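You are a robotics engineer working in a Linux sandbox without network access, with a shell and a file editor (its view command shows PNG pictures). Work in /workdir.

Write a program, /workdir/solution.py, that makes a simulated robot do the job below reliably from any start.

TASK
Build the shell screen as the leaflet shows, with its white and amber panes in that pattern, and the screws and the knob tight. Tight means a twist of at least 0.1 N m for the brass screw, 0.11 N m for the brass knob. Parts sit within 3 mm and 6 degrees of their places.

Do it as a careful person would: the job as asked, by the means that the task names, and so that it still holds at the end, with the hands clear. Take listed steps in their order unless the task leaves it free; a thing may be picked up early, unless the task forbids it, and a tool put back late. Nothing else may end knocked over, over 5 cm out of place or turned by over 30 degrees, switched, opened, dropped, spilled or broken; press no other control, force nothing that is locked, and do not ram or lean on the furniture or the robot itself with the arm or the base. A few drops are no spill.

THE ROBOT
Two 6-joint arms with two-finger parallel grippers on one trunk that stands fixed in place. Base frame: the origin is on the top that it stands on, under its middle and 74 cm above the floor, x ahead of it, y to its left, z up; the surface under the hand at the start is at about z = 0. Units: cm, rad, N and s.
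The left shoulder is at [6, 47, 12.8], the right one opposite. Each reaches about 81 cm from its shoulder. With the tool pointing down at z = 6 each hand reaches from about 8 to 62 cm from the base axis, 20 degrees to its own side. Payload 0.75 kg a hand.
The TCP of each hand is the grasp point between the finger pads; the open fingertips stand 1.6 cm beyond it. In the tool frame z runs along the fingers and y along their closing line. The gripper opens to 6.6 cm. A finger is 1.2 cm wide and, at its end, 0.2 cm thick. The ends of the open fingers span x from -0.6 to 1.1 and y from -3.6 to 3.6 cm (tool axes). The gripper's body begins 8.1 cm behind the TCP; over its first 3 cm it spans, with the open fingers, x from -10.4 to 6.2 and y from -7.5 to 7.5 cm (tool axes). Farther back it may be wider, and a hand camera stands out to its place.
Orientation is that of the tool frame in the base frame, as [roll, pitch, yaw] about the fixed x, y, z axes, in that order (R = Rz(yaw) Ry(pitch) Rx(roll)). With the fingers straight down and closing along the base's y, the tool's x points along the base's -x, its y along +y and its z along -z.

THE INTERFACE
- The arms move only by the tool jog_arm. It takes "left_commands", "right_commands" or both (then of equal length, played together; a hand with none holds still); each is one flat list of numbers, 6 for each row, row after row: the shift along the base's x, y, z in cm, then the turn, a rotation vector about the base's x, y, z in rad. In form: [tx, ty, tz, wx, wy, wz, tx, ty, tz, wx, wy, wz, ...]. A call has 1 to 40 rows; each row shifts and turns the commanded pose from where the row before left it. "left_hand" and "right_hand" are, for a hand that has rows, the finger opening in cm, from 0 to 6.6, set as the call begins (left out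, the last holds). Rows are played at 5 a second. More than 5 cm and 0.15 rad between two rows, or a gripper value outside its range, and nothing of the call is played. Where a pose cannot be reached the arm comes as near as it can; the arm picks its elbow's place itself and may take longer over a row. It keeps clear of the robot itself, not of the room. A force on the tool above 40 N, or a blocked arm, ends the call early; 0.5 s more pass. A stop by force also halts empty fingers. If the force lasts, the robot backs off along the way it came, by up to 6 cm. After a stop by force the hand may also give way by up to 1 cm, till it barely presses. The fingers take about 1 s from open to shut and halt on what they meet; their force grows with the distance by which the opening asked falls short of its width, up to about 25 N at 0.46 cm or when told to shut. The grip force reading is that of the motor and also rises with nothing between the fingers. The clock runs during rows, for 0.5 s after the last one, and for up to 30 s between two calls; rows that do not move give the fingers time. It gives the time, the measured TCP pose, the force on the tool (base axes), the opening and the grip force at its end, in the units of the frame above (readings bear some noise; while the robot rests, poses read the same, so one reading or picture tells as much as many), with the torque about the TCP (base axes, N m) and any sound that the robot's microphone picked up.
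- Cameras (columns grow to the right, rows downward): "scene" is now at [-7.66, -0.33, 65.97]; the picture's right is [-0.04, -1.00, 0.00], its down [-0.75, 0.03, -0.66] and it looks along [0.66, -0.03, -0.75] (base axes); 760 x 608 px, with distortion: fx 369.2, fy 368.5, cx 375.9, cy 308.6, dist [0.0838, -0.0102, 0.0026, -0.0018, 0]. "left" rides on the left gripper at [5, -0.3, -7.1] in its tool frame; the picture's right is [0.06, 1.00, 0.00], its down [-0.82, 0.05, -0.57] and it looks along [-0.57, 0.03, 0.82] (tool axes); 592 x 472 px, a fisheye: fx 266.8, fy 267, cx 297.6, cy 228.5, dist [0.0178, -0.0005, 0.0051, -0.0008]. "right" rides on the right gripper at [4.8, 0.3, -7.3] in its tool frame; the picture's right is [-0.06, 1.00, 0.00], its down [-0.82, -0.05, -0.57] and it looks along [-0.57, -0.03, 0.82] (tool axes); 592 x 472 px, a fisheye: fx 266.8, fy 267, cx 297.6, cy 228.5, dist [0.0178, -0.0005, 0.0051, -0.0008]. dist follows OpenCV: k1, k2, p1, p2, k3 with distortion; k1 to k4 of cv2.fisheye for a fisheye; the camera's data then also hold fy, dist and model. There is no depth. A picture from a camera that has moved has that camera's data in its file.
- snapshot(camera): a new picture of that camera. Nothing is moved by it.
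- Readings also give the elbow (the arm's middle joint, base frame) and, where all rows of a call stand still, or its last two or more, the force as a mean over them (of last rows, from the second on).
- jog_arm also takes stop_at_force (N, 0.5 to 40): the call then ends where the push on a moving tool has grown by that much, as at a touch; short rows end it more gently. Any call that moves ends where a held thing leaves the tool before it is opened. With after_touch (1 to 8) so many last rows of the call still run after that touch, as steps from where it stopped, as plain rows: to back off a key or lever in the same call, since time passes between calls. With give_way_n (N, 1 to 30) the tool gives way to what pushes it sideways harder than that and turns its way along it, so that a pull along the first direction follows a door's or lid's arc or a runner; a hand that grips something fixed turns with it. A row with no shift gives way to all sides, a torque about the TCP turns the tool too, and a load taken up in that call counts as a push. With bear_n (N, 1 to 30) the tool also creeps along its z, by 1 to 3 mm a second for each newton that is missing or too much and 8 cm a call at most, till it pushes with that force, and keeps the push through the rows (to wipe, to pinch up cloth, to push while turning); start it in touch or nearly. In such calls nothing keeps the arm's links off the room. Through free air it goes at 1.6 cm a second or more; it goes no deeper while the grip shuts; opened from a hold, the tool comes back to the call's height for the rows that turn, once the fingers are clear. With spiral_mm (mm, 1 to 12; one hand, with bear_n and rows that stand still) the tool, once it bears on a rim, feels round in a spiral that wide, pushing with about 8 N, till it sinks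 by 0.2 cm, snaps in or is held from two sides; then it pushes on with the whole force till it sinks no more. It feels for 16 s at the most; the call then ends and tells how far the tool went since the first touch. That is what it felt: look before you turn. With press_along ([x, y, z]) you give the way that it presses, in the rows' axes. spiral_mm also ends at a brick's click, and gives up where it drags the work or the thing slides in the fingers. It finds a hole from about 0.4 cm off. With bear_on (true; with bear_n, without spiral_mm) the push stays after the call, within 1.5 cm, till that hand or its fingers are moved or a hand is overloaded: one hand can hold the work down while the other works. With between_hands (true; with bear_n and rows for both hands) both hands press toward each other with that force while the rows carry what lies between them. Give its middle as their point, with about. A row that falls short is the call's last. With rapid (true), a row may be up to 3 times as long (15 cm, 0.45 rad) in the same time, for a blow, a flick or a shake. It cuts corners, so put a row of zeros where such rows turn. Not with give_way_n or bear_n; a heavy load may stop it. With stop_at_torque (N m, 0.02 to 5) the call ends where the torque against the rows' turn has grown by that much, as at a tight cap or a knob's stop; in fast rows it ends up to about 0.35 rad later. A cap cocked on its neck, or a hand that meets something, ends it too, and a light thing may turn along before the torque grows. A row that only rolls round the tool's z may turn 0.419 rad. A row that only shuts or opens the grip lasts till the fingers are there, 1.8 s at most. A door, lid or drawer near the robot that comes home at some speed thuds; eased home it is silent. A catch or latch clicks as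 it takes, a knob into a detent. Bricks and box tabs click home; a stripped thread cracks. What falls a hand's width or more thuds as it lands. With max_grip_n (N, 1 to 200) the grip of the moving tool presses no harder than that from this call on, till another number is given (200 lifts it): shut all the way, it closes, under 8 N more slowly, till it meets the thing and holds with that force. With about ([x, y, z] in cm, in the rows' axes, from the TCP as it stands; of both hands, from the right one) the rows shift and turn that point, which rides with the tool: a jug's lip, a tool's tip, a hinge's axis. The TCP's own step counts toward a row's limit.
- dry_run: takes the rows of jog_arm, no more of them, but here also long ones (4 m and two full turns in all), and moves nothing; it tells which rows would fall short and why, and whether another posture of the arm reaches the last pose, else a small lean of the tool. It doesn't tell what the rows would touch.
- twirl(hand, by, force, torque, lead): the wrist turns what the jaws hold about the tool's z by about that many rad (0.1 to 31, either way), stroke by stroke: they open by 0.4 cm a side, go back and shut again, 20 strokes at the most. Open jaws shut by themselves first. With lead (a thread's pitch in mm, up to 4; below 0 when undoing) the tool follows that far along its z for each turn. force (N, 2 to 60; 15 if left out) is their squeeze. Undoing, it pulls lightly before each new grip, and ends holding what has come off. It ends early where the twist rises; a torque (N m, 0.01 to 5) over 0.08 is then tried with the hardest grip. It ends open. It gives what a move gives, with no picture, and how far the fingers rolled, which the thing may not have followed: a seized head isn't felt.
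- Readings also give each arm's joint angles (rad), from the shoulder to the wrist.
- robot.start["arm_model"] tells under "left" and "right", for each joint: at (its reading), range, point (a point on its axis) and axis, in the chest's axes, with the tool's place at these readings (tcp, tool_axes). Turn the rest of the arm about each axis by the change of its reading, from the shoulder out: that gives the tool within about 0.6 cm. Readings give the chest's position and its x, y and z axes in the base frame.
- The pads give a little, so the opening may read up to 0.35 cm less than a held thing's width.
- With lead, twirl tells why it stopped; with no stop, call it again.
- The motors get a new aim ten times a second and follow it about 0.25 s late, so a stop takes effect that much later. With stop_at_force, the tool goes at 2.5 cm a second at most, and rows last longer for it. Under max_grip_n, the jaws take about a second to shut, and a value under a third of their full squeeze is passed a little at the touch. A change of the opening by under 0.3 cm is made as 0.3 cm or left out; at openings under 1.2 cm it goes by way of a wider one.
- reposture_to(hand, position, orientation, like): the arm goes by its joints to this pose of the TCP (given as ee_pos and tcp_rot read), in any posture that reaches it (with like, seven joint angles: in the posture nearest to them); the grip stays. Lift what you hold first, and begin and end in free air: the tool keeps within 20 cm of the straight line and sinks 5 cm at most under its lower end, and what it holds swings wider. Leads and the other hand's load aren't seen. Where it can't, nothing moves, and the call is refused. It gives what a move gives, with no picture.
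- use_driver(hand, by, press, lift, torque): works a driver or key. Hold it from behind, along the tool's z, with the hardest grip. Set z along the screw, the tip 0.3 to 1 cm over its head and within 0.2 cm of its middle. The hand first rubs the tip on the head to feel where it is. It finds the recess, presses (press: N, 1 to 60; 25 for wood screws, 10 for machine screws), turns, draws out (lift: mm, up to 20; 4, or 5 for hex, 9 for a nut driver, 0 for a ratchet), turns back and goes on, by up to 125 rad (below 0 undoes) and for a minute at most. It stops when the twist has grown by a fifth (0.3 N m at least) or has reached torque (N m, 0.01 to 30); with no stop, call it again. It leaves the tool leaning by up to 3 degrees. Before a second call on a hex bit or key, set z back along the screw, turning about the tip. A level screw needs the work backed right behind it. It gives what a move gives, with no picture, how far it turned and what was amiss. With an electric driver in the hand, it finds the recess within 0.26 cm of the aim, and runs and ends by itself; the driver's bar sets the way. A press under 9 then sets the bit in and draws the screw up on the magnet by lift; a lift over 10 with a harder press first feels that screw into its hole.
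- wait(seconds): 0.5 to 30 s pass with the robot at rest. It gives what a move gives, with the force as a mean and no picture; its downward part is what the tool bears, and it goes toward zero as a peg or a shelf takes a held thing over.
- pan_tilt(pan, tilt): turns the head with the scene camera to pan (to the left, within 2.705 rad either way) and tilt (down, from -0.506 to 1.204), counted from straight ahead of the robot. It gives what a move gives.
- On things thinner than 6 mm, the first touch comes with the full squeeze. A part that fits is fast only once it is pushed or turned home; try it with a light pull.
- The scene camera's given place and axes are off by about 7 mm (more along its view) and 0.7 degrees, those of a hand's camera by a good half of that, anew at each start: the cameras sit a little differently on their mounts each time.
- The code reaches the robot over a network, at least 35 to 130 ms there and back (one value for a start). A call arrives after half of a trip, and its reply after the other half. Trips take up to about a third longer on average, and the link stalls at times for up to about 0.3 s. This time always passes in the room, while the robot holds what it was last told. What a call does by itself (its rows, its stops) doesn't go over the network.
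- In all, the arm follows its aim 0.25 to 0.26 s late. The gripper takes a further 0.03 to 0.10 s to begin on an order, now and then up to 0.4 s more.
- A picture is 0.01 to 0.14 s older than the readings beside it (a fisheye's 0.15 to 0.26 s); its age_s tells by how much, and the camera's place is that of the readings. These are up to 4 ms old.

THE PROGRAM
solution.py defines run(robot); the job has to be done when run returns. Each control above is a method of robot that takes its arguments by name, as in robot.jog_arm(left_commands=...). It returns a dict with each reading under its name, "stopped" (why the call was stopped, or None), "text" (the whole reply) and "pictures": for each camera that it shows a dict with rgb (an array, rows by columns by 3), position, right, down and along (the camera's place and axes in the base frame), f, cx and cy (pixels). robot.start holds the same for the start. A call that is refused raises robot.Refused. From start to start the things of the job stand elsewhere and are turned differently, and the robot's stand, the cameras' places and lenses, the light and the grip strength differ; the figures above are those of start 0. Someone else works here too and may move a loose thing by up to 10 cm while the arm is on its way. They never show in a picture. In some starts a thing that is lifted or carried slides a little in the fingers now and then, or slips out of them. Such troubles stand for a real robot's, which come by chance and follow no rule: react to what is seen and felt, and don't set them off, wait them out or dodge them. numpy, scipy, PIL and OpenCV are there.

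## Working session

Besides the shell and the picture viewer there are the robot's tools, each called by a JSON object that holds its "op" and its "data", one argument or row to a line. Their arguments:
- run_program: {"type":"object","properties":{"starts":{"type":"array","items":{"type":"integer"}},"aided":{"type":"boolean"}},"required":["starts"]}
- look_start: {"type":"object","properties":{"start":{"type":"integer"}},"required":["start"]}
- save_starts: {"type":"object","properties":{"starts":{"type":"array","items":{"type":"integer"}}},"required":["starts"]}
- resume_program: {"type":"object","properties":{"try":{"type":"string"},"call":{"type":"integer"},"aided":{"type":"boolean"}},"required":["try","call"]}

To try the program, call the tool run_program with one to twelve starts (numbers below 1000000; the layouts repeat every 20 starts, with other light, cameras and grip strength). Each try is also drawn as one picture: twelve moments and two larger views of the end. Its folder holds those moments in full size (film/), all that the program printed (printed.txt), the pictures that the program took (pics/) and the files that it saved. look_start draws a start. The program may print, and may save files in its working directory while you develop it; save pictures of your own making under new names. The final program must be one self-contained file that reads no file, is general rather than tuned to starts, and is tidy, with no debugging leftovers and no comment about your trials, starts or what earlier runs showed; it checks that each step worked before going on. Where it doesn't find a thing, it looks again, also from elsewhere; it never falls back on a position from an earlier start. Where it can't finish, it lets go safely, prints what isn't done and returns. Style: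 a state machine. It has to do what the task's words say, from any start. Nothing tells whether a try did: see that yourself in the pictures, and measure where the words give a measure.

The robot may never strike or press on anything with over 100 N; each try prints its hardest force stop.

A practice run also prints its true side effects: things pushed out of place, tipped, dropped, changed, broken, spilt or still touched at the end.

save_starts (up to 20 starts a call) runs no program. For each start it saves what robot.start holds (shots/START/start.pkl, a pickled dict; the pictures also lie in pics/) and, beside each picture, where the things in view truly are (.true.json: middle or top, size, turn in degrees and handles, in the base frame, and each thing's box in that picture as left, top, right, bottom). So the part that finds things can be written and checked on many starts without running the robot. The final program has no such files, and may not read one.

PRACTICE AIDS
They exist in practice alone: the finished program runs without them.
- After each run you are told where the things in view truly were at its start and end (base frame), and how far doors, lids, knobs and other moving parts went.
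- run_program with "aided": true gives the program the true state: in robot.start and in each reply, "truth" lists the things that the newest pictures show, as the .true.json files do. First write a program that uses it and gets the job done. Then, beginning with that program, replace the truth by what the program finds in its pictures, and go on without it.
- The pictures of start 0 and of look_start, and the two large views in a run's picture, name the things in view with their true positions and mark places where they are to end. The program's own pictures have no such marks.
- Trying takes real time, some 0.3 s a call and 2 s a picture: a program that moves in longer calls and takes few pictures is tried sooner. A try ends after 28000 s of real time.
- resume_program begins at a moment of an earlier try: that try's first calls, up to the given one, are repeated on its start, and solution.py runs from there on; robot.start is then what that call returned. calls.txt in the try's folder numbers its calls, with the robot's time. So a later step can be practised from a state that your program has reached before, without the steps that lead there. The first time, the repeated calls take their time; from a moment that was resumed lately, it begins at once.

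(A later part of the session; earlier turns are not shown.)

```bash
cd /workdir && cat src/b_vision.py; cat src/dev.py src/x14.py tmp/x14b.py tmp/sum.sh
```

```text
# ---------------------------------------------------------------------------------------------
# Vision
# ---------------------------------------------------------------------------------------------

TABLE_COLOUR = np.array([150, 183, 153], np.float32)
CELL = 0.25
HIGHEST_FLOOR = BASE_TOP + 0.5

Outline = namedtuple("Outline", "points tangents normals materials upness free")
Fit = namedtuple("Fit", "pose covariance score")
Footprint = namedtuple("Footprint", "length width height material")


def above(value, threshold, softness):
    return 0.5 + 0.5 * np.tanh((value - threshold) / (2 * softness))


def likeness(rgb, material):
    """How much colours look like a material, from 0 to 1."""
    r, g, b = np.moveaxis(rgb, -1, 0)
    red, yellow = (r - g) / (r + g + 16), (g - b) / (g + b + 16)
    if material == WOOD:
        return above(red, 0.19, 0.035)
    if material == PINE:
        return above(red, 0.015, 0.012) * above(0.19, red, 0.02) * above(yellow, 0.12, 0.03) * above(g, 55, 10)
    if material == BRASS:
        return above(yellow, 0.27, 0.04) * above(0.26, red, 0.03)
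    if material == AMBER:
        return above(yellow, 0.33, 0.04) * above(0.32, red, 0.03)
    if material == WHITE:
        return above(0.16, yellow, 0.025) * above(red, -0.04, 0.015) * above(g, 85, 12)
    if material == BLACK:
        return above(75, rgb.max(-1), 10) * above(0.25, np.abs(red), 0.04)
    if material == TABLE:
        return above(-0.05, red, 0.01)
    if material == HANDLE:
        return np.maximum(likeness(rgb, BRASS), likeness(rgb, BLACK))
    return np.ones_like(r)


def sample(image, pixels):
    """An image's values at fractional pixels."""
    flat = pixels.reshape(-1, 2).astype(np.float32)
    rows = np.r_[flat, np.zeros((-len(flat) % 1024, 2), np.float32)].reshape(-1, 1024, 2)
    values = cv2.remap(image, rows, None, cv2.INTER_LINEAR, borderMode=cv2.BORDER_REPLICATE)
    return values.reshape((-1,) + image.shape[2:])[:len(flat)].reshape(pixels.shape[:-1] + image.shape[2:])


def camera_pose(picture):
    matrix = pose(*picture["position"])
    matrix[:3, :3] = Rotation.from_matrix(np.c_[picture["right"], picture["down"], picture["along"]]).as_matrix()
    return matrix


class View:
    """A picture, balanced on the table's colour, with its lens and its camera's pose."""

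    IMAGE_CIRCLE = 292

    def __init__(self, picture, camera):
        self.camera = camera
        self.fisheye = picture["model"] == "fisheye"
        self.focal = np.array([picture["f"], picture["fy"]])
        self.centre = np.array([picture["cx"], picture["cy"]])
        self.distortion = np.array(picture["dist"], float)
        self.rgb = picture["rgb"].astype(np.float32)
        r, g, b = np.moveaxis(self.rgb, -1, 0)
        table = (g > 1.06 * r) & (g < 1.7 * r) & (g > b) & (g > 70)
        if table.mean() > 0.005:
            self.rgb *= TABLE_COLOUR / np.median(self.rgb[table], 0)
        self.hidden = np.pad(np.zeros(np.subtract(r.shape, 12), np.uint8), 6, constant_values=1)
        if self.fisheye:
            rows, columns = np.indices(r.shape)
            self.hidden[np.hypot(columns - self.centre[0], rows - self.centre[1]) > self.IMAGE_CIRCLE] = 1

    def _bend(self, x, y):
        """The lens's distortion of ideal image coordinates."""
        k, r2 = self.distortion, x * x + y * y
        if self.fisheye:
            scale = 1 + r2 * (k[0] + r2 * (k[1] + r2 * (k[2] + r2 * k[3])))
            return np.stack([x * scale, y * scale], -1)
        scale = 1 + r2 * (k[0] + r2 * (k[1] + r2 * k[4]))
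        return np.stack([x * scale + 2 * k[2] * x * y + k[3] * (r2 + 2 * x * x),
                         y * scale + 2 * k[3] * x * y + k[2] * (r2 + 2 * y * y)], -1)

    def project(self, points):
        x, y, z = np.moveaxis(carry(inverse(self.camera), points), -1, 0)
        radius = np.hypot(x, y) + 1e-9
        scale = (np.minimum(np.arctan2(radius, z), 1.6) / radius if self.fisheye
                 else 1 / np.maximum(z, radius / 2))
        return self.centre + self.focal * self._bend(x * scale, y * scale)

    def rays(self, pixels):
        wanted = (pixels - self.centre) / self.focal
        ideal = wanted.copy()
        for _ in range(10):
            ideal += wanted - self._bend(ideal[..., 0], ideal[..., 1])
        radius = np.linalg.norm(ideal, axis=-1, keepdims=True) + 1e-9
        angle = radius if self.fisheye else np.arctan(radius)
        return np.concatenate([ideal / radius * np.sin(angle), np.cos(angle)], -1) @ self.camera[:3, :3].T

    def hide(self, corners, margin=3):
        """Leaves out what lies behind a convex body."""
        shares = np.linspace(0, 1, 6)[:, None, None, None]
        pixels = self.project((corners[:, None] * shares + corners * (1 - shares)).reshape(-1, 3))
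        hull = cv2.convexHull(pixels.round().astype(np.int32))
        cv2.fillConvexPoly(self.hidden, hull, 1)
        cv2.polylines(self.hidden, [hull], True, 1, 2 * margin + 1)

    def shows(self, pixels):
        return sample(self.hidden, pixels) == 0

    def across(self, place, points, tangents):
        """Where edge points appear, and the normals of their edges there."""
        pixels = self.project(carry(place, points))
        along = self.project(carry(place, points + 0.01 * tangents)) - pixels
        return pixels, along[:, ::-1] * [-1, 1] / (np.linalg.norm(along, axis=1, keepdims=True) + 1e-12)

    def sensitivity(self, place, points, normals):
        """How far edge points move across their edges for each part of a twist of the pose."""
        points_here = carry(place, points)
        pixels = self.project(points_here)
        shift = np.stack([((self.project(points_here + 1e-3 * axis) - pixels) * normals).sum(1) / 1e-3
                          for axis in place[:3, :3].T], -1)
        return np.c_[shift, np.cross(points, shift)]


def outline(view, shape, place, others=(), spacing=2.5):
    """The edge points of a shape that a view shows, with what lies on their two sides."""
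    eye = view.camera[:3, 3]
    facing = np.einsum("nij,nj->ni", shape.faces, carry(inverse(place), eye) - shape.points) > 0
    smooth = (shape.faces[:, 0] * shape.faces[:, 1]).sum(1) > 0.8
    pixels, normals = view.across(place, shape.points, shape.tangents)
    index = np.flatnonzero(facing.any(1) & ~(smooth & facing.all(1)))
    steps = np.minimum(np.linalg.norm(np.diff(pixels[index], axis=0, prepend=0), axis=1), spacing)
    index = index[(np.diff(np.cumsum(steps) // spacing, prepend=-1) > 0)]
    index = index[view.shows(pixels[index])]
    probes = pixels[index] + np.array([-0.05, 0.05, -2, 2])[:, None, None] * normals[index]
    depth, materials, faces = (np.reshape(a, (4, len(index)) + a.shape[1:])
                               for a in cast(eye, view.rays(probes.reshape(-1, 2)), [(shape, place), *others]))

    def alike(a, b):
        return (materials[a] == materials[b]) & ((materials[a] == NOTHING) | ((faces[a] * faces[b]).sum(1) > 0.8))

    beyond = depth[:2] - np.linalg.norm(carry(place, shape.points[index]) - eye, axis=1)
    keep = (np.abs(beyond.min(0)) < 0.08) & (~alike(0, 1) | (beyond.max(0) > 1.0))
    return Outline(shape.points[index][keep], shape.tangents[index][keep], normals[index][keep],
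                   materials[:2].T[keep], faces[:2, :, 2].T[keep], (alike(0, 2) & alike(1, 3))[keep])


def silhouettes(view, edges, materials):
    """For each material: its likeness map, the edge points that bound it, and their outward normals."""
    for material in materials:
        inside = edges.materials == material
        bounds = inside.sum(1) == 1
        if bounds.any():
            outward = edges.normals[bounds] * np.where(inside[bounds, :1], 1, -1)
            yield likeness(view.rgb, material), edges.points[bounds], outward


def align_colours(view, groups, guess, covariance):
    """The pose, among random ones about a guess, whose silhouettes suit the colours best."""
    random = np.random.default_rng(0)
    count = sum(len(points) for _, points, _ in groups)
    slopes = np.concatenate([view.sensitivity(guess, points, outward) for _, points, outward in groups])
    prior = np.linalg.inv(covariance)
    tries = np.r_[np.zeros((1, 6)), random.multivariate_normal(np.zeros(6), covariance, 2000)]
    for blur in (5, 3, 2, 1.3):
        turns = Rotation.from_rotvec(tries[:, 3:]).as_matrix().transpose(0, 2, 1)
        scores = -0.004 * np.einsum("ki,ij,kj->k", tries, prior, tries)
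        for image, points, outward in groups:
            soft = cv2.GaussianBlur(image, (0, 0), 0.6 * blur)
            pixels = view.project(carry(guess, points @ turns + tries[:, None, :3]))
            inside, outside = sample(soft, pixels - blur * outward), sample(soft, pixels + blur * outward)
            scores += (inside * (1 - outside)).sum(1) / count
        best = tries[np.argsort(-scores)[:24]]
        scatter = np.linalg.inv(4 * prior + slopes.T @ slopes / count / (0.45 * blur) ** 2)
        tries = np.r_[best, np.repeat(best, 30, 0) + random.multivariate_normal(np.zeros(6), scatter, 720)]
    return guess @ twist(best[0])


def measure_edges(view, edges, place, reach):
    """The picture's edge nearest to each model edge: its pixel, its normal and its quality."""
    pixels, normals = view.across(place, edges.points, edges.tangents)
    offsets = np.arange(-reach - 2, reach + 2.01, 0.5)
    line = pixels[:, None] + offsets[:, None] * normals[:, None]
    colours = np.mean([sample(view.rgb, line + k * normals[:, None, ::-1] * [1, -1]) for k in (-1, 0, 1)], 0)
    sides, offsets = (colours[:, :-8], colours[:, 8:]), offsets[4:-4]
    contrast = np.linalg.norm(colours[:, 6:-2] - colours[:, 2:-6], axis=2)
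    quality = contrast / (contrast + 20)
    for side in (0, 1):
        for material in set(edges.materials[:, side]) - {NOTHING, HOLE}:
            here = edges.materials[:, side] == material
            quality[here] *= 0.15 + 0.85 * likeness(sides[side][here], material)
            here &= edges.materials[:, 1 - side] == NOTHING
            quality[here] *= 1 - 0.7 * likeness(sides[1 - side][here], material)
    light = np.where(edges.materials == HOLE, -2, edges.upness)
    shaded = (edges.materials[:, 0] == edges.materials[:, 1]) | (edges.materials == HOLE).any(1)
    brighter = (shaded * (light[:, 1] - light[:, 0]))[:, None]
    quality *= (np.abs(brighter) < 0.5) | ((sides[1] - sides[0]).sum(2) * brighter > 0)
    crests = quality[:, 1:-1] * (contrast[:, 1:-1] >= contrast[:, :-2]) * (contrast[:, 1:-1] > contrast[:, 2:])
    best = (crests * np.exp(-(offsets[1:-1] / reach) ** 2)).argmax(1)
    rows = np.arange(len(best))
    left, middle, right = (contrast[rows, best + k] for k in range(3))
    found = offsets[best + 1] + 0.25 * np.clip((left - right) / np.minimum(left - 2 * middle + right, -1e-6), -1, 1)
    return pixels + found[:, None] * normals, normals, crests[rows, best]


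def align_edges(view, edges, place, guess, covariance):
    """Refines a pose until its edges lie on the picture's. The score is the share that does."""
    prior = np.linalg.inv(covariance)
    for reach in (4, 3, 2):
        targets, normals, quality = measure_edges(view, edges, place, reach)
        for _ in range(4):
            slopes = view.sensitivity(place, edges.points, normals)
            misses = ((targets - view.project(carry(place, edges.points))) * normals).sum(1)
            weights = quality * np.where(edges.free, 1, 0.3) / (1 + (misses / (0.3 * reach)) ** 2)
            information = prior + slopes.T @ (slopes * weights[:, None])
            pull = slopes.T @ (weights * misses) - prior @ untwist(inverse(guess) @ place)
            place = place @ twist(np.linalg.solve(information, pull))
    telling = np.where(edges.materials[:, 0] != edges.materials[:, 1], 1, 0.2)
    score = np.average((np.abs(misses) < 1) * np.minimum(quality / 0.3, 1), weights=telling)
    return Fit(place, np.linalg.inv(information), score)


def fit(view, shape, guess, covariance, others=()):
    """Fits a shape to a view. The covariance is that of a twist in the guess's own axes."""
    materials = {material for _, material in shape.pieces} - {HOLE}
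    groups = list(silhouettes(view, outline(view, shape, guess, others, spacing=5), materials))
    stands_out = sum(len(points) for _, points, _ in groups) >= 5
    starts = (align_colours(view, groups, guess, covariance), guess) if stands_out else (guess,)
    outlines = [(outline(view, shape, start, others), start) for start in starts]
    fits = [align_edges(view, edges, start, guess, covariance) for edges, start in outlines if len(edges.points) >= 10]

    def merit(found):
        off = untwist(inverse(guess) @ found.pose)
        return found.score - 0.01 * off @ np.linalg.solve(covariance, off)

    return max(fits, key=merit, default=Fit(guess, covariance, 0.0))


def best_fit(view, shape, guesses, covariance, others=()):
    return max((fit(view, shape, guess, covariance, others) for guess in guesses), key=lambda each: each.score)


def top_view(view, image, area, height):
    """A grid over an area (x0, x1, y0, y1) at a height, and what a map of the view has there."""
    x, y = np.meshgrid(np.arange(area[0], area[1], CELL), np.arange(area[2], area[3], CELL))
    pixels = view.project(np.stack([x, y, np.full_like(x, height)], -1))
    return x, y, sample(image, pixels) * view.shows(pixels)


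def peaks(x, y, values, least, apart, count):
    """The highest cells of a grid that are this far apart."""
    for _ in range(count):
        peak = np.unravel_index(values.argmax(), values.shape)
        if values[peak] > least:
            yield peak
        values = values * (np.hypot(x - x[peak], y - y[peak]) >= apart)


def scan(view, footprint, floor, area, count):
    """Poses in an area where a low block may stand, the likeliest first."""
    length, width, height, material = footprint
    x, y, plan = top_view(view, likeness(view.rgb, material), area, floor + 0.6 * height)
    margin = 0.3 + 0.45 * height
    radius = np.ceil((np.hypot(length, width) / 2 + margin + 1.5) / CELL)
    kx, ky = np.meshgrid(*[np.arange(-radius, radius + 1) * CELL] * 2)
    yaws, scores = np.radians(np.arange(-90, 90, 4)), []
    for yaw in yaws:
        outside = np.maximum(np.abs(kx * np.cos(yaw) + ky * np.sin(yaw)) - length / 2,
                             np.abs(ky * np.cos(yaw) - kx * np.sin(yaw)) - width / 2)
        body, ring = above(0, outside, 0.1), above(outside, margin, 0.1) * above(margin + 0.8, outside, 0.1)
        scores.append(cv2.filter2D(plan, -1, body / body.sum() - 1.5 * ring / ring.sum()))
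    best, turns = np.max(scores, 0), yaws[np.argmax(scores, 0)]
    return [pose(x[peak], y[peak], floor, turns[peak])
            for peak in peaks(x, y, best, 0.15, max(length, width) / 2 + 0.5, count)]


def novelty(earlier, view):
    """How far each pixel differs from those about it in an earlier view, from 0 to 1."""
    old, new = (np.log(cv2.GaussianBlur(each.rgb, (0, 0), 0.7) + 25) for each in (earlier, view))
    near = np.ones((3, 3))
    return above(np.maximum(new - cv2.dilate(old, near), cv2.erode(old, near) - new).max(-1), 0.1, 0.02)


def silhouette_match(view, hints, hull, centres, turns, blur):
    """For each pose of a convex hull, how much of its silhouette bounds a hinted patch in a view, from 0 to 1."""
    points, tangents, faces = (each[::len(each) // 120 + 1] for each in (hull.points, hull.tangents, hull.faces))
    sights = np.einsum("kj,kji->ki", view.camera[:3, 3] - centres, turns)[:, None] - points
    which, index = np.nonzero(np.einsum("nfj,knj->knf", faces, sights).prod(2) < 0)
    outward = np.cross(tangents[index], sights[which, index])
    outward *= np.sign((outward * faces[index].sum(1)).sum(1, keepdims=True))
    probes = points[index] + np.multiply.outer((-blur, blur), outward / np.linalg.norm(outward, axis=1)[:, None])
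    pixels = view.project(np.einsum("nij,pnj->pni", turns[which], probes) + centres[which])
    softness = 0.6 * blur * view.focal[0] / np.linalg.norm(view.camera[:3, 3] - centres.mean(0))
    inside, outside = sample(cv2.GaussianBlur(np.dstack([np.log(view.rgb + 25), hints]), (0, 0), softness), pixels)
    contrast = np.linalg.norm((inside - outside)[:, :3], axis=1)
    match = np.sqrt(inside[:, 3]) * (1 - 0.25 * outside[:, 3]) * contrast / (contrast + 0.2)
    match = np.where(view.shows(pixels[0]), match, 0.2)
    return np.bincount(which, match, len(centres)) / np.maximum(np.bincount(which, None, len(centres)), 1)


def rummage(clues, corners, spot, tilt, obstacle):
    """Where the hull of some corners rests, perhaps raised and tilted by about so much. Gives a pose and a score.

    A clue is a view with a map of hints. The first one, from afar, has the thing in line with the spot.
    The thing does not reach into the obstacle (shape, pose).
    """
    random, count = np.random.default_rng(0), 3000
    middle, half = (corners.max(0) + corners.min(0)) / 2, np.ptp(corners, axis=0) / 2
    corners, sight = corners - middle, clues[0][0].camera[:3, 3] - spot
    hull, core = Shape([(corners, NOTHING)]), 0.5 * half * slab(1, 1, -1, 1)[0]
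    tilts = random.normal(0, tilt, (count, 3)) * [1, 1, 0] * random.choice([0.05, 1], (count, 1))
    turns = Rotation.from_rotvec(tilts) * Rotation.from_euler("z", random.uniform(0, 2 * np.pi, (count, 1)))
    heights = random.uniform(0, HIGHEST_FLOOR, count) - (turns.as_matrix()[:, 2] @ corners.T).min(1)
    centres = spot + np.outer((heights - spot[2]) / sight[2], sight)
    centres[:, :2] += random.normal(0, 0.5 + 0.2 * half.max(), (count, 2))
    blurs = np.geomspace(np.clip(0.15 * half.max(), 0.25, 0.6), 0.12, 8)
    for blur, kept in zip(blurs, (100, 60, 40, 30, 20, 15, 10, 1)):
        matrices = turns.as_matrix()
        scores = np.mean([silhouette_match(view, hints, hull, centres, matrices, blur if i else max(blur, 0.4))
                          for i, (view, hints) in enumerate(clues)], 0)
        foot = centres[:, 2] + (matrices[:, 2] @ corners.T).min(1)
        sunk = obstacle[0].contains(carry(inverse(obstacle[1]), core @ matrices.transpose(0, 2, 1) + centres[:, None]))
        scores -= 0.5 * sunk.mean(1) + 0.3 * np.abs(foot - foot.clip(-0.4, HIGHEST_FLOOR))
        scores -= 0.025 * (1 - matrices[:, 2, 2]) / tilt ** 2
        best = np.resize(np.argsort(-scores)[:kept], 1000)
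        noise = random.normal(0, 1.3 * blur, (len(best), 6)) * random.uniform(0.2, 1, (len(best), 1))
        noise[:kept] = 0
        centres = centres[best] + turns[best].apply(noise[:, :3] * np.maximum(1, half / 3))
        turns = turns[best] * Rotation.from_rotvec(noise[:, 3:] / np.sqrt(half @ half - half ** 2))
    return twist(np.r_[centres[0], turns[0].as_rotvec()]) @ pose(*-middle), scores.max()


# ============================ DEV ONLY ============================
import pickle as _pk, time as _time, traceback as _tb, base64 as _b64, zlib as _zl
np.set_printoptions(precision=2, suppress=True, linewidth=200)
_LAST = []; _LOG = []; _TRUTH = {}; _N = [0]; _FITS = []; _T0 = _time.time()
def P(m):
    e = Rotation.from_matrix(m[:3, :3]).as_euler('xyz', degrees=True)
    return f"({m[0,3]:.2f},{m[1,3]:.2f},{m[2,3]:.2f}|{e[0]:.1f},{e[1]:.1f},{e[2]:.1f})"
def H(m): return P(m @ DOWNWARD)
def D(d): return f"[{d[0]:.2f} {d[1]:.2f} {d[2]:.2f}|{np.degrees(d[3]):.1f} {np.degrees(d[4]):.1f} {np.degrees(d[5]):.1f}]"
class _Spy:
    def __init__(s, robot): s._r = robot; s.start = robot.start; s.Refused = robot.Refused; s.last = robot.start
    def __getattr__(s, name):
        f = getattr(s._r, name)
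        def call(**kw):
            r = f(**kw); _N[0] += 1
            if name != 'snapshot' and name != 'dry_run':
                s.last = r
                extra = [l for l in r['text'].split('\n') if not l.startswith(('left', 'right', 'time_s', 'chest', 'head pan'))]
                extra = [l for l in extra if not l.startswith('stops so far') and l != r['stopped']]
                if extra or r['stopped']: print('   #%d' % _N[0], name, 'STOP' if r['stopped'] else '', (r['stopped'] or '')[:110], ' / '.join(extra)[:300])
            if r.get('truth'): _TRUTH['t'] = r['truth']
            return r
        return call
_fit0, _align0, _view0, _follow0 = fit, align_edges, View.__init__, Arm.follow
_Rec = namedtuple('_Rec', 'n picture marks camera')
def _vinit(s, picture, camera):
    _view0(s, picture, camera); s.n = _N[0]; s.marks = []; _FITS.append(_Rec(s.n, dict(picture, rgb=cv2.imencode('.png', picture['rgb'])[1]), s.marks, camera))
View.__init__ = _vinit
def align_edges(view, edges, place, guess, covariance):
    f = _align0(view, edges, place, guess, covariance)
    view.marks.append((None, view.project(carry(f.pose, edges.points)).astype(np.float32), f.score)); _LAST.append((f, view.marks[-1]))
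    return f
def fit(view, shape, guess, covariance, others=()):
    _LAST.clear(); f = _fit0(view, shape, guess, covariance, others)
    drop = [id(m) for g, m in _LAST if g is not f]; view.marks[:] = [m for m in view.marks if id(m) not in drop]
    name = next((k for k, v in globals().items() if v is shape.pieces or (isinstance(v, Stand) and v.shape is shape)), None) or getattr(shape, 'name', len(shape.pieces))
    if view.fisheye or _VERB: print(f'   #{view.n} fit {name} score {f.score:.2f} at {P(f.pose)} moved {D(untwist(inverse(guess) @ f.pose))} sd {D(np.sqrt(np.diag(f.covariance)))}')
    _LOG.append(dict(n=view.n, camera=view.camera.copy(), hidden=np.packbits(view.hidden), name=name, shape=(shape.pieces, getattr(shape, 'cover', ())), guess=guess, cov=covariance, others=[(s.pieces, getattr(s, 'cover', ()), p) for s, p in others], pose=f.pose, score=f.score))
    return f
_shape0 = Shape.__init__
def _sinit(s, pieces, cover=()): _shape0(s, pieces, cover); s.cover = cover
Shape.__init__ = _sinit
_VERB = 0
def _follow(s, path, **kw):
    try: _follow0(s, path, **kw)
    finally:
        r = s.robot.last
        print(f"   #{_N[0]} {s.side} -> {H(path[-1])} err {D(gap(s.tool, path[-1]))} F {r[s.side + '_ft_force']} w {s.width} {'T' if kw.get('touching') else ''}")
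Arm.follow = _follow
def _tr(name):
    return [(t['centre'], t['yaw'], t['tilt']) for t in _TRUTH.get('t', []) if name in t['name']]
def _tz(arm):
    r = arm.robot.last
    return -Rotation.from_euler('xyz', r[arm.side + '_tcp_rot']).as_matrix()[:, 2] @ r[arm.side + '_torque']
def _after(cls, name, show):
    f = getattr(cls, name)
    def g(s, *a, **kw):
        n = _N[0]; r = f(s, *a, **kw); print(f'   #{_N[0]} {name}', show(s, a, kw, r, _N[0] - n)); return r
    setattr(cls, name, g)
def _foot(j):
    m = inverse(j.seat) @ j.arm.tool @ j.held
    return f"foot {m[0,3]:.2f} {m[1,3]:.2f} {j.foot() - j.kind.entry:.2f} rot {np.degrees(untwist(m)[3:])} held {j.held[:3, 3]} {_tr(j.kind.name.replace('screwdriver', 'screw')) if j.kind.twist else ''}"
_after(Job, 'sight_both', lambda j, a, kw, r, n: _foot(j))
_after(Job, 'aim', lambda j, a, kw, r, n: f'{np.array(a[0])} calls {n} ' + _foot(j))
_after(Job, "find_held", lambda j, a, kw, r, n: f"held {P(DOWNWARD @ j.held)} " + (str(_tr("driver")) if j.kind is SCREWDRIVER else ""))
_after(Job, 'choose_berths', lambda j, a, kw, r, n: {k: P(v) for k, v in j.berths.items()})
_after(Job, 'drive', lambda j, a, kw, r, n: f'{r} ' + _foot(j))
_after(Arm, 'dip', lambda s, a, kw, r, n: f"{a[0]:.2f} {H(s.tool)} F {s.robot.last[s.side + '_ft_force']}")
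_after(Arm, 'grip', lambda s, a, kw, r, n: f"{a} w {s.width} force {s.robot.last[s.side + '_grip_force']}")
_after(Arm, 'roll', lambda s, a, kw, r, n: f"{a[:2]} {kw} -> {r} at {s.joints[ROLL]:.2f} Tz {_tz(s):.3f} {H(s.tool)} w {s.width} {_tr('screw') + _tr('knob') if a[0] < 0 else ''}")
_ff0 = Arm.fit_fingers
def _ff(s, c):
    try: return _ff0(s, c)
    finally: print('   fingers', s.side, 'score %.2f' % _FITS[-1].marks[-1][2], D(untwist(inverse(s.given_mount) @ s.mount)))
Arm.fit_fingers = _ff
def _dump():
    pics = {}
    for v in _FITS:
        pics[v.n] = dict(v.picture, marks=v.marks, camera=v.camera)
    _pk.dump((pics, _LOG), open('fits.pkl', 'wb'))
    print('calls', _N[0], 'real', round(_time.time() - _T0))

# dev: closed loop, deliberate drops at chosen steps
def _things(name):
    key = {'screw': 'brass screw'}.get(name, name)
    return [(t['centre'], t['yaw'], t['tilt']) for t in _TRUTH.get('t', []) if key in t['name'] and not any(w in t['name'] for w in ('rack', 'holder', 'block'))]
def _drop(job, u):
    rng = np.random.default_rng(int(abs(job.robot.start['left_ee_pos'][0]) * 100) + job.done + _SEED)
    arm, kind, start = job.arm, job.kind, job.arm.tool
    hover = hand(*job.seat[:2, 3], 26.5, heading(start @ DOWNWARD)) if kind is SCREWDRIVER else job.over_seat(kind.entry + 1.6)
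    top = raised(start, max(0, hover[2, 3] + 0.8 - start[2, 3]))
    shake = np.r_[0, 0, 0, rng.normal(0, 0.08, 3).clip(-.12, .12)]
    if u < 0: goal = [nudged(raised(start, (-u - 0.1) * (top[2, 3] - start[2, 3])), shake + np.r_[rng.normal(0, .2, 2), 0, 0, 0, 0])]
    else:
        end = raised(hover, 0.8)
        if kind is GROOVED_POST:
            side = job.over_seat(kind.entry + 2.4, (0, 8 * arm.sign))
            goal = [arm.leaning(top), side, nudged(job.over_seat(kind.entry + 2.4, (0, 25 * arm.sign * (1 - u))), 1.5 * shake)]
        else:
            way = list(arm._glide(arm.leaning(top), end, 0.3))
            at = min(way, key=lambda w: abs(np.linalg.norm(gap(w, way[0])[:2]) - u * np.linalg.norm(gap(way[-1], way[0])[:2])))
            goal = [arm.leaning(top), nudged(at, shake)]
    arm.move(*map(arm.leaning, goal))
    arm.grip(min(6.6, kind.thickness + 2))
    arm.move(arm.leaning(raised(arm.tool, 2)))
    job.robot.snapshot(camera='scene')
    print('   DROPPED', job.done, kind.name, u, _things(kind.name))
    raise Trouble('dev drop')
def _hook(name):
    real = getattr(Job, name)
    def g(job):
        plan = _PLANS.get(tuple(job.robot.start.get('left_ee_pos', ())), _PLAN)
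        if job.done in plan and job.kind is job.step.kind: _drop(job, plan.pop(job.done))
        return real(job)
    setattr(Job, name, g)
_hook('carry'); _hook('stand_up')
_after(Job, 'locate', lambda j, a, kw, r, n: f"LOCATE spot {a[1]} lie {[l is r[1] for l in LIES[j.kind.name]].index(True)} {r[0]:.2f} {P(r[2])} truth {_things(j.kind.name)}")
_after(Job, 'best_lie', lambda j, a, kw, r, n: f"{[l is r[1] for l in LIES[j.kind.name]].index(True)} {r[0].score:.2f} {P(r[0].pose)}")
_after(Job, 'approach', lambda j, a, kw, r, n: f"APPROACH ways {len(a[0])} on_frame {a[1]} -> {r} {P(j.place)} lean {D(untwist(j.lean))}")
_PLANS, _PLAN, _SEED = {}, {}, 0

# dev: closed loop, deliberate drops at chosen steps
def _things(name):
    key = {'screw': 'brass screw'}.get(name, name)
    return [(t['centre'], t['yaw'], t['tilt']) for t in _TRUTH.get('t', []) if key in t['name'] and not any(w in t['name'] for w in ('rack', 'holder', 'block'))]
def _drop(job, u):
    rng = np.random.default_rng(int(abs(job.robot.start['left_ee_pos'][0]) * 100) + job.done + _SEED)
    arm, kind, start = job.arm, job.kind, job.arm.tool
    hover = hand(*job.seat[:2, 3], 26.5, heading(start @ DOWNWARD)) if kind is SCREWDRIVER else job.over_seat(kind.entry + 1.6)
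    top = raised(start, max(0, hover[2, 3] + 0.8 - start[2, 3]))
    shake = np.r_[0, 0, 0, rng.normal(0, 0.08, 3).clip(-.12, .12)]
    if u < 0: goal = [nudged(raised(start, (-u - 0.1) * (top[2, 3] - start[2, 3])), shake + np.r_[rng.normal(0, .2, 2), 0, 0, 0, 0])]
    else:
        end = raised(hover, 0.8)
        if kind is GROOVED_POST:
            side = job.over_seat(kind.entry + 2.4, (0, 8 * arm.sign))
            goal = [arm.leaning(top), side, nudged(job.over_seat(kind.entry + 2.4, (0, 25 * arm.sign * (1 - u))), 1.5 * shake)]
        else:
            way = list(arm._glide(arm.leaning(top), end, 0.3))
            at = min(way, key=lambda w: abs(np.linalg.norm(gap(w, way[0])[:2]) - u * np.linalg.norm(gap(way[-1], way[0])[:2])))
            goal = [arm.leaning(top), nudged(at, shake)]
    arm.move(*map(arm.leaning, goal))
    arm.grip(min(6.6, kind.thickness + 2))
    arm.move(arm.leaning(raised(arm.tool, 2)))
    job.robot.snapshot(camera='scene')
    print('   DROPPED', job.done, kind.name, u, _things(kind.name))
    raise Trouble('dev drop')
def _hook(name):
    real = getattr(Job, name)
    def g(job):
        plan = _PLANS.get(tuple(job.robot.start.get('left_ee_pos', ())), _PLAN)
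        if job.done in plan and job.kind is job.step.kind: _drop(job, plan.pop(job.done))
        return real(job)
    setattr(Job, name, g)
_hook('carry'); _hook('stand_up')
_after(Job, 'locate', lambda j, a, kw, r, n: f"LOCATE spot {a[1]} lie {[l is r[1] for l in LIES[j.kind.name]].index(True)} {r[0]:.2f} {P(r[2])} truth {_things(j.kind.name)}")
_after(Job, 'best_lie', lambda j, a, kw, r, n: f"{[l is r[1] for l in LIES[j.kind.name]].index(True)} {r[0].score:.2f} {P(r[0].pose)}")
_after(Job, 'approach', lambda j, a, kw, r, n: f"APPROACH ways {len(a[0])} on_frame {a[1]} -> {r} {P(j.place)} lean {D(untwist(j.lean))}")
_PLANS, _PLAN, _SEED = {}, {}, 0
_PLANS[(33.05, 12.77, 23.2)] = {0: 0.93, 2: -0.1, 4: 0.92, 5: 0.93, 9: 0.95, 11: 0.9, 12: 0.9, 17: 0.9}
_PLANS[(33.66, 11.12, 26.71)] = {1: 0.8, 3: -0.3, 6: 0.88, 8: 0.88, 10: -0.1, 13: -0.1, 14: 0.6}
_PLANS[(34.94, 6.16, 23.07)] = {0: -0.2, 1: 0.97, 2: 0.95, 7: 0.96, 8: 0.6, 11: -0.3, 13: 0.95, 17: 0.5}
#!/bin/bash
# sum.sh RUN : troubles, sounds, drives
for d in /workdir/runs/$1*; do echo "--- $d $(tail -1 $d/printed.txt)"; grep -nE "^[A-Z_]+:|heard|^Not done|Traceback|Error|STOP" $d/printed.txt | grep -v "torque grew" | cut -c1-170; grep -E " drive " $d/printed.txt | awk '{printf "%s:%s ", $1, $3} END {print ""}'; done
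```

```bash
cd /workdir && grep -n "==\|DROPPED\|LOCATE\|APPROACH\|: the\|: no" runs/053_start3/printed.txt | cut -c1-200 | tail -70
```

```text
423:== #286 t=577 PARK step 2 white pane frame (22.70,2.98,0.00|-0.0,-0.0,16.5)
436:== #298 t=608 HAND_OVER step 2 white pane frame (22.78,-3.23,-0.00|0.0,-0.0,-15.7)
457:== #316 t=649 PARK step 2 white pane frame (22.78,-3.23,-0.00|0.0,-0.0,-15.7)
458:== #316 t=649 CARRY step 2 white pane frame (22.78,-3.23,-0.00|0.0,-0.0,-15.7)
467:== #320 t=656 INSERT step 2 white pane frame (22.93,-3.23,0.01|0.1,-0.0,-15.6)
486:== #336 t=683 CHECK step 2 white pane frame (22.97,-3.18,0.01|0.1,0.0,-15.7)
492:== #340 t=695 PARK step 3 amber pane frame (22.98,-3.20,0.01|0.1,0.0,-15.8)
503:== #350 t=722 FIND step 3 amber pane frame (23.41,2.91,-0.02|0.0,-0.0,15.4)
507:== #354 t=728 GRASP step 3 amber pane frame (23.41,2.91,-0.02|0.0,-0.0,15.4)
517:== #361 t=739 CARRY step 3 amber pane frame (23.41,2.91,-0.02|0.0,-0.0,15.4)
526:== #365 t=752 INSERT step 3 amber pane frame (23.39,3.08,-0.03|0.0,-0.0,15.5)
545:== #377 t=772 CHECK step 3 amber pane frame (23.37,3.11,-0.03|0.0,-0.0,15.6)
551:== #381 t=784 PARK step 4 white pane frame (23.30,3.11,-0.03|0.0,-0.0,15.7)
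552:== #381 t=784 FIND step 4 white pane frame (23.30,3.11,-0.03|0.0,-0.0,15.7)
556:== #385 t=790 GRASP step 4 white pane frame (23.30,3.11,-0.03|0.0,-0.0,15.7)
570:   DROPPED 4 white pane 0.92 [([16.9, 1.2, 6.0], -165.0, 180), ([26.2, 30.0, 3.4], -87.0, 0), ([39.9, 8.1, 0.1], -90.0, 90)]
572:== #396 t=811 RECOVER step 4 white pane frame (23.30,3.11,-0.03|0.0,-0.0,15.7)
577:== #401 t=822 SEARCH step 4 white pane frame (23.39,2.97,0.00|0.0,-0.0,15.5)
584:   #408 locate LOCATE spot [39.25  9.5   1.  ] lie 0 1.53 (40.09,8.50,0.11|0.8,-0.3,0.8) truth [([16.9, 1.2, 6.0], -165.0, 180), ([26.2, 30.0, 3.4], -87.0, 0), ([39.9, 8.1, 0.1], -90.0, 90)]
588:   #408 locate LOCATE spot [39.25  9.5   1.  ] lie 1 0.66 (37.22,8.46,0.21|-10.2,6.8,-87.8) truth [([16.9, 1.2, 6.0], -165.0, 180), ([26.2, 30.0, 3.4], -87.0, 0), ([39.9, 8.1, 0.1], -90.0, 90)]
590:   #409 approach APPROACH ways 1 on_frame False -> True (40.09,8.50,0.11|0.8,-0.3,0.8) lean [-0.23 0.00 -0.01|0.0 8.6 0.0]
595:   #411 approach APPROACH ways 1 on_frame False -> True (39.96,8.47,0.06|0.2,0.1,0.9) lean [-0.23 0.00 -0.01|0.0 8.6 0.0]
596:== #411 t=848 GRASP step 4 white pane frame (23.39,2.97,0.00|0.0,-0.0,15.5)
609:== #422 t=865 PARK step 4 white pane frame (23.39,2.97,0.00|0.0,-0.0,15.5)
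622:== #434 t=898 HAND_OVER step 4 white pane frame (23.29,-3.05,0.00|0.0,-0.0,-16.2)
641:== #450 t=935 PARK step 4 white pane frame (23.29,-3.05,0.00|0.0,-0.0,-16.2)
642:== #450 t=935 CARRY step 4 white pane frame (23.29,-3.05,0.00|0.0,-0.0,-16.2)
651:== #454 t=943 INSERT step 4 white pane frame (23.40,-3.06,0.00|0.1,0.0,-16.4)
670:== #465 t=962 CHECK step 4 white pane frame (23.42,-3.07,-0.00|0.1,0.0,-16.4)
676:== #469 t=974 PARK step 5 cross bar frame (23.40,-3.03,-0.00|0.1,0.0,-16.2)
677:== #469 t=974 FIND step 5 cross bar frame (23.40,-3.03,-0.00|0.1,0.0,-16.2)
680:== #473 t=980 GRASP step 5 cross bar frame (23.40,-3.03,-0.00|0.1,0.0,-16.2)
694:   DROPPED 5 cross bar 0.93 [([34.6, -29.5, 1.2], -90.0, 0), ([29.8, -29.2, 1.2], -99.0, 0), ([17.1, -4.1, 3.8], 158.0, 0)]
696:== #485 t=1003 RECOVER step 5 cross bar frame (23.40,-3.03,-0.00|0.1,0.0,-16.2)
701:== #490 t=1014 SEARCH step 5 cross bar frame (23.35,-3.13,0.00|0.0,-0.0,-16.2)
708:   #497 locate LOCATE spot [18.25 -3.5   1.  ] lie 0 0.86 (16.77,-1.88,3.35|26.9,-3.9,-21.3) truth [([34.6, -29.5, 1.2], -90.0, 0), ([29.8, -29.2, 1.2], -99.0, 0), ([17.1, -4.1, 3.8], 158.0, 0)]
712:   #497 locate LOCATE spot [18.25 -3.5   1.  ] lie 1 0.80 (17.59,-2.18,3.39|25.2,-7.9,-21.7) truth [([34.6, -29.5, 1.2], -90.0, 0), ([29.8, -29.2, 1.2], -99.0, 0), ([17.1, -4.1, 3.8], 158.0, 0)]
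713:   #497 approach APPROACH ways 2 on_frame True -> False (17.59,-2.18,3.39|25.2,-7.9,-21.7) lean [0.00 0.00 0.00|0.0 0.0 0.0]
714:== #497 t=1025 DRAG step 5 cross bar frame (23.35,-3.13,0.00|0.0,-0.0,-16.2)
730:DRAG: the right arm fell short
731:== #512 t=1064 RECOVER step 5 cross bar frame (23.35,-3.13,0.00|0.0,-0.0,-16.2)
735:RECOVER: the right arm fell short
736:== #515 t=1069 RECOVER step 5 cross bar frame (23.35,-3.13,0.00|0.0,-0.0,-16.2)
740:RECOVER: the right arm fell short
741:== #518 t=1074 RECOVER step 5 cross bar frame (23.35,-3.13,0.00|0.0,-0.0,-16.2)
745:RECOVER: the right arm fell short
746:== #521 t=1079 RECOVER step 5 cross bar frame (23.35,-3.13,0.00|0.0,-0.0,-16.2)
750:RECOVER: the right arm fell short
751:== #524 t=1084 RECOVER step 5 cross bar frame (23.35,-3.13,0.00|0.0,-0.0,-16.2)
755:RECOVER: the right arm fell short
756:== #527 t=1089 RECOVER step 5 cross bar frame (23.35,-3.13,0.00|0.0,-0.0,-16.2)
760:RECOVER: the right arm fell short
761:== #530 t=1094 RECOVER step 5 cross bar frame (23.35,-3.13,0.00|0.0,-0.0,-16.2)
765:RECOVER: the right arm fell short
766:== #533 t=1099 GIVE_UP step 5 cross bar frame (23.35,-3.13,0.00|0.0,-0.0,-16.2)
770:GIVE_UP: the right arm fell short
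771:== #536 t=1103 GIVE_UP step 5 cross bar frame (23.35,-3.13,0.00|0.0,-0.0,-16.2)
775:GIVE_UP: the right arm fell short
776:== #539 t=1108 GIVE_UP step 5 cross bar frame (23.35,-3.13,0.00|0.0,-0.0,-16.2)
780:GIVE_UP: the right arm fell short
781:== #542 t=1113 GIVE_UP step 5 cross bar frame (23.35,-3.13,0.00|0.0,-0.0,-16.2)
785:GIVE_UP: the right arm fell short
786:== #545 t=1118 GIVE_UP step 5 cross bar frame (23.35,-3.13,0.00|0.0,-0.0,-16.2)
790:GIVE_UP: the right arm fell short
791:== #548 t=1122 GIVE_UP step 5 cross bar frame (23.35,-3.13,0.00|0.0,-0.0,-16.2)
795:GIVE_UP: the right arm fell short
796:== #551 t=1127 GIVE_UP step 5 cross bar frame (23.35,-3.13,0.00|0.0,-0.0,-16.2)
800:GIVE_UP: the right arm fell short
801:== #554 t=1132 GIVE_UP step 5 cross bar frame (23.35,-3.13,0.00|0.0,-0.0,-16.2)
805:GIVE_UP: the right arm fell short
```

```bash
cd /workdir && sed -n 714,740p runs/053_start3/printed.txt | cut -c1-420; echo; grep -n "DRAG\|DROPPED" runs/053_start7/printed.txt | cut -c1-260
```

```text
== #497 t=1025 DRAG step 5 cross bar frame (23.35,-3.13,0.00|0.0,-0.0,-16.2)
   #498 right -> (16.38,-6.74,10.62|40.1,-0.0,-16.2) err [-0.11 0.21 0.16|0.7 0.3 0.5] F [0.3, 2.0, -3.4] w 0.0 
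   #499 right -> (17.22,-3.86,6.62|40.1,-0.0,-16.2) err [0.10 0.08 0.03|0.1 -0.2 -0.1] F [-0.1, -0.2, -3.6] w 0.0 
   #500 right -> (17.32,-3.78,6.40|40.3,-0.1,-16.3) err [0.02 0.09 0.08|0.2 0.0 0.0] F [2.2, 3.9, -0.4] w 0.0 T
   #501 right -> (17.32,-3.78,6.15|40.3,-0.1,-16.3) err [0.08 0.12 0.12|0.2 -0.0 -0.4] F [2.0, 5.7, 0.1] w 0.0 T
   #502 right -> (17.32,-3.78,5.90|40.3,-0.1,-16.3) err [0.08 0.06 0.14|0.3 0.1 0.0] F [0.2, 0.6, -2.6] w 0.0 T
   #503 right -> (17.32,-3.78,5.65|40.3,-0.1,-16.3) err [-0.03 0.06 0.05|0.0 0.2 0.0] F [-0.8, -1.0, -3.2] w 0.0 T
   #504 right -> (16.87,-5.16,5.34|40.3,0.1,-16.3) err [0.08 0.24 0.36|0.8 -0.1 -0.1] F [0.9, 3.2, 0.1] w 0.0 T
   #505 right -> (16.94,-4.92,5.45|41.1,0.2,-16.4) err [-0.03 0.11 0.22|0.3 0.2 -0.2] F [-0.4, -2.9, 1.1] w 0.0 T
   #506 right -> (16.49,-6.25,5.32|41.3,0.5,-16.5) err [0.07 0.22 0.29|0.6 0.0 0.0] F [2.4, 3.5, -2.2] w 0.0 T
   #507 right -> (16.56,-6.03,5.36|41.9,0.6,-16.5) err [-0.03 0.03 0.07|0.1 0.2 -0.1] F [0.8, 0.6, -1.0] w 0.0 T
   #508 right -> (16.56,-6.03,5.11|41.9,0.6,-16.5) err [0.06 0.11 0.22|0.1 0.0 0.0] F [-1.0, -1.4, 0.4] w 0.0 T
   #509 right -> (16.20,-7.36,4.98|42.0,0.7,-16.5) err [0.32 0.52 0.80|0.6 -0.1 0.2] F [-0.3, 5.0, -0.6] w 0.0 T
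   #510 right -> (16.52,-6.84,5.53|42.6,0.8,-16.3) err [-0.16 0.10 0.11|-0.0 0.2 0.4] F [-1.9, -4.1, 1.7] w 0.0 T
   #511 right -> (16.52,-6.84,5.28|42.6,0.8,-16.3) err [0.22 0.09 0.20|-0.1 0.2 0.1] F [-1.1, -3.4, 0.7] w 0.0 T
   #512 right -> (16.31,-8.19,5.13|42.4,1.0,-16.2) err [0.24 1.65 0.24|0.1 0.3 0.5] F [-2.3, -6.6, 2.2] w 0.0 T
DRAG: the right arm fell short
== #512 t=1064 RECOVER step 5 cross bar frame (23.35,-3.13,0.00|0.0,-0.0,-16.2)
   #513 grip (6.6,) w 6.61 force 0.1
   #514 grip (1.5,) w 1.51 force 0.1
   #515 right -> (22.00,-31.00,26.00|0.0,-0.0,34.4) err [-5.61 24.60 -20.56|43.1 8.9 -47.9] F [2.3, 4.5, -1.7] w 1.51 
RECOVER: the right arm fell short
== #515 t=1069 RECOVER step 5 cross bar frame (23.35,-3.13,0.00|0.0,-0.0,-16.2)
   #516 grip (6.6,) w 6.61 force 0.0
   #517 grip (3.01,) w 3.0 force 0.1
   #518 right -> (22.00,-31.00,26.00|0.0,-0.0,34.4) err [-5.86 25.02 -18.73|45.7 10.2 -47.6] F [0.4, 1.9, -1.1] w 3.0 
RECOVER: the right arm fell short

179:   DROPPED 1 post 0.8 [([19.6, 2.0, 8.9], 15.0, 0), ([17.0, 8.0, 0.8], 11.0, 90)]
369:   DROPPED 3 amber pane -0.3 [([35.8, 31.4, 3.4], -91.0, 0), ([39.8, 31.4, 3.4], -91.0, 0), ([34.7, 44.4, 0.1], 120.0, 90)]
605:   DROPPED 6 cross bar 0.88 [([24.5, -5.7, 3.8], 178.0, 0), ([30.4, -30.9, 1.2], -92.0, 0), ([16.7, -1.3, 9.8], 165.0, 0)]
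625:== #405 t=860 DRAG step 6 cross bar frame (22.67,-2.84,-0.00|0.0,0.0,-14.3)
642:DRAG: the cross bar lay where the hand has no room
660:== #432 t=923 DRAG step 6 cross bar frame (22.67,-2.84,-0.00|0.0,0.0,-14.3)
681:DRAG: the cross bar lay where the hand has no room
699:== #463 t=994 DRAG step 6 cross bar frame (22.67,-2.84,-0.00|0.0,0.0,-14.3)
722:DRAG: the cross bar lay where the hand has no room
740:== #496 t=1070 DRAG step 6 cross bar frame (22.67,-2.84,-0.00|0.0,0.0,-14.3)
757:DRAG: the cross bar lay where the hand has no room
775:== #523 t=1135 DRAG step 6 cross bar frame (22.67,-2.84,-0.00|0.0,0.0,-14.3)
796:DRAG: the cross bar lay where the hand has no room
814:== #554 t=1207 DRAG step 6 cross bar frame (22.67,-2.84,-0.00|0.0,0.0,-14.3)
831:DRAG: the cross bar lay where the hand has no room
849:== #581 t=1271 DRAG step 6 cross bar frame (22.67,-2.84,-0.00|0.0,0.0,-14.3)
872:DRAG: the cross bar lay where the hand has no room
890:== #614 t=1347 DRAG step 6 cross bar frame (22.67,-2.85,-0.00|0.0,0.0,-14.3)
910:DRAG: the cross bar lay where the hand has no room
```

```bash
cd /workdir && grep -n "DROPPED\|GRASP step 8\|: the \|APPROACH" runs/053_start9/printed.txt | cut -c1-240 | tail -50
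```

```text
98:   DROPPED 0 post -0.2 [([30.5, 19.8, 3.0], -18.0, 90), ([38.3, 14.7, 8.3], -90.0, 0)]
122:   #79 approach APPROACH ways 4 on_frame False -> True (29.85,19.93,2.40|-27.4,1.7,-107.9) lean [0.00 -0.46 -0.47|-17.2 0.0 0.0]
131:   #82 approach APPROACH ways 1 on_frame False -> True (29.74,19.68,2.37|28.4,-0.6,71.9) lean [0.00 0.46 -0.47|17.2 0.0 0.0]
291:   DROPPED 1 post 0.97 [([20.7, 3.0, 8.9], -176.0, 0), ([29.2, 13.4, 2.7], 93.0, 101)]
315:   #199 approach APPROACH ways 4 on_frame True -> True (28.74,12.91,2.38|-9.3,11.0,80.9) lean [0.23 -0.23 -0.35|-8.6 -8.6 0.0]
324:   #201 approach APPROACH ways 1 on_frame True -> True (28.47,12.99,2.26|-3.0,12.3,80.9) lean [0.00 0.00 0.00|0.0 0.0 0.0]
452:   DROPPED 2 white pane 0.95 [([29.3, 18.5, 1.7], -102.0, 90), ([26.3, 25.8, 3.4], -90.0, 0), ([30.1, 25.9, 3.4], -90.0, 4)]
472:   #316 approach APPROACH ways 2 on_frame False -> True (28.82,18.34,1.66|1.8,-23.0,-102.5) lean [0.00 0.00 0.00|0.0 0.0 0.0]
477:   #318 approach APPROACH ways 1 on_frame False -> True (28.70,18.33,1.65|0.2,-22.4,-102.6) lean [0.00 0.00 0.00|0.0 0.0 0.0]
486:GRASP: the fingers missed the white pane
504:   #337 approach APPROACH ways 1 on_frame False -> True (28.84,18.32,1.74|1.4,-22.6,-102.6) lean [0.00 0.00 0.00|0.0 0.0 0.0]
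509:   #339 approach APPROACH ways 1 on_frame False -> True (28.69,18.30,1.68|0.2,-22.5,-102.8) lean [0.00 0.00 0.00|0.0 0.0 0.0]
890:   DROPPED 7 cross bar 0.96 [([38.6, -16.7, 0.8], 139.0, 0), ([24.2, -3.1, 9.8], 164.0, 0), ([17.8, -1.3, 9.8], 164.0, 0)]
910:   #628 approach APPROACH ways 1 on_frame False -> True (37.79,-16.86,0.04|0.0,0.0,-41.5) lean [0.00 0.00 0.00|0.0 0.0 0.0]
915:   #630 approach APPROACH ways 1 on_frame False -> True (37.57,-16.86,0.25|0.0,0.0,-41.8) lean [0.00 0.00 0.00|0.0 0.0 0.0]
985:== #678 t=1463 GRASP step 8 amber pane frame (23.96,2.82,-0.01|0.0,-0.0,3.4)
999:   DROPPED 8 amber pane 0.6 [([34.5, 25.9, 3.4], -90.0, 4), ([6.2, 32.9, 0.1], -109.0, 90)]
1019:   #702 approach APPROACH ways 2 on_frame False -> True (5.99,33.10,0.02|0.6,1.5,-109.0) lean [0.00 0.00 0.00|0.0 0.0 0.0]
1024:   #704 approach APPROACH ways 1 on_frame False -> True (5.83,32.87,0.24|0.3,0.4,-109.2) lean [0.00 0.00 0.00|0.0 0.0 0.0]
1025:== #704 t=1517 GRASP step 8 amber pane frame (24.08,2.79,0.00|0.0,0.0,3.6)
1029:GRASP: the left arm fell short
1047:   #719 approach APPROACH ways 2 on_frame False -> True (5.99,33.11,0.02|0.6,1.7,-109.0) lean [0.00 0.00 0.00|0.0 0.0 0.0]
1052:   #721 approach APPROACH ways 1 on_frame False -> True (5.83,32.87,0.28|0.2,0.4,-109.1) lean [0.00 0.00 0.00|0.0 0.0 0.0]
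1053:== #721 t=1553 GRASP step 8 amber pane frame (24.08,2.79,-0.00|0.0,0.0,3.6)
1057:GRASP: the left arm fell short
1075:   #736 approach APPROACH ways 1 on_frame False -> True (6.00,33.10,0.02|0.5,1.7,-109.1) lean [0.00 0.00 0.00|0.0 0.0 0.0]
1080:   #738 approach APPROACH ways 1 on_frame False -> True (5.86,32.88,0.28|0.0,0.4,-109.1) lean [0.00 0.00 0.00|0.0 0.0 0.0]
1081:== #738 t=1589 GRASP step 8 amber pane frame (24.09,2.79,-0.00|0.0,0.0,3.5)
1085:GRASP: the left arm fell short
1103:   #753 approach APPROACH ways 2 on_frame False -> True (6.00,33.08,0.02|0.8,1.3,-109.0) lean [0.00 0.00 0.00|0.0 0.0 0.0]
1108:   #755 approach APPROACH ways 1 on_frame False -> True (5.84,32.87,0.24|0.4,0.5,-109.2) lean [0.00 0.00 0.00|0.0 0.0 0.0]
1109:== #755 t=1625 GRASP step 8 amber pane frame (24.08,2.79,-0.00|0.0,0.0,3.6)
1113:GRASP: the left arm fell short
1131:   #770 approach APPROACH ways 2 on_frame False -> True (5.98,33.08,0.01|0.2,1.8,-109.1) lean [0.00 0.00 0.00|0.0 0.0 0.0]
1136:   #772 approach APPROACH ways 1 on_frame False -> True (5.84,32.90,0.26|0.1,0.3,-109.1) lean [0.00 0.00 0.00|0.0 0.0 0.0]
1137:== #772 t=1661 GRASP step 8 amber pane frame (24.09,2.79,-0.00|0.0,0.0,3.6)
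1141:GRASP: the left arm fell short
1159:   #787 approach APPROACH ways 2 on_frame False -> True (5.98,33.09,0.11|0.3,1.7,-109.0) lean [0.00 0.00 0.00|0.0 0.0 0.0]
1164:   #789 approach APPROACH ways 1 on_frame False -> True (5.83,32.86,0.26|0.0,0.5,-109.1) lean [0.00 0.00 0.00|0.0 0.0 0.0]
1165:== #789 t=1697 GRASP step 8 amber pane frame (24.08,2.79,-0.00|0.0,-0.0,3.6)
1169:GRASP: the left arm fell short
1187:   #804 approach APPROACH ways 1 on_frame False -> True (5.99,33.11,0.02|0.7,1.6,-109.1) lean [0.00 0.00 0.00|0.0 0.0 0.0]
1192:   #806 approach APPROACH ways 1 on_frame False -> True (5.84,32.84,0.27|0.0,0.5,-109.1) lean [0.00 0.00 0.00|0.0 0.0 0.0]
1193:== #806 t=1734 GRASP step 8 amber pane frame (24.09,2.79,0.00|0.0,0.0,3.6)
1197:GRASP: the left arm fell short
1215:   #821 approach APPROACH ways 2 on_frame False -> True (5.98,33.09,-0.02|0.2,1.6,-109.0) lean [0.00 0.00 0.00|0.0 0.0 0.0]
1220:   #823 approach APPROACH ways 1 on_frame False -> True (5.80,32.87,0.25|-0.0,0.5,-108.9) lean [0.00 0.00 0.00|0.0 0.0 0.0]
1221:== #823 t=1770 GRASP step 8 amber pane frame (24.09,2.79,0.00|0.0,0.0,3.6)
1225:GRASP: the left arm fell short
```

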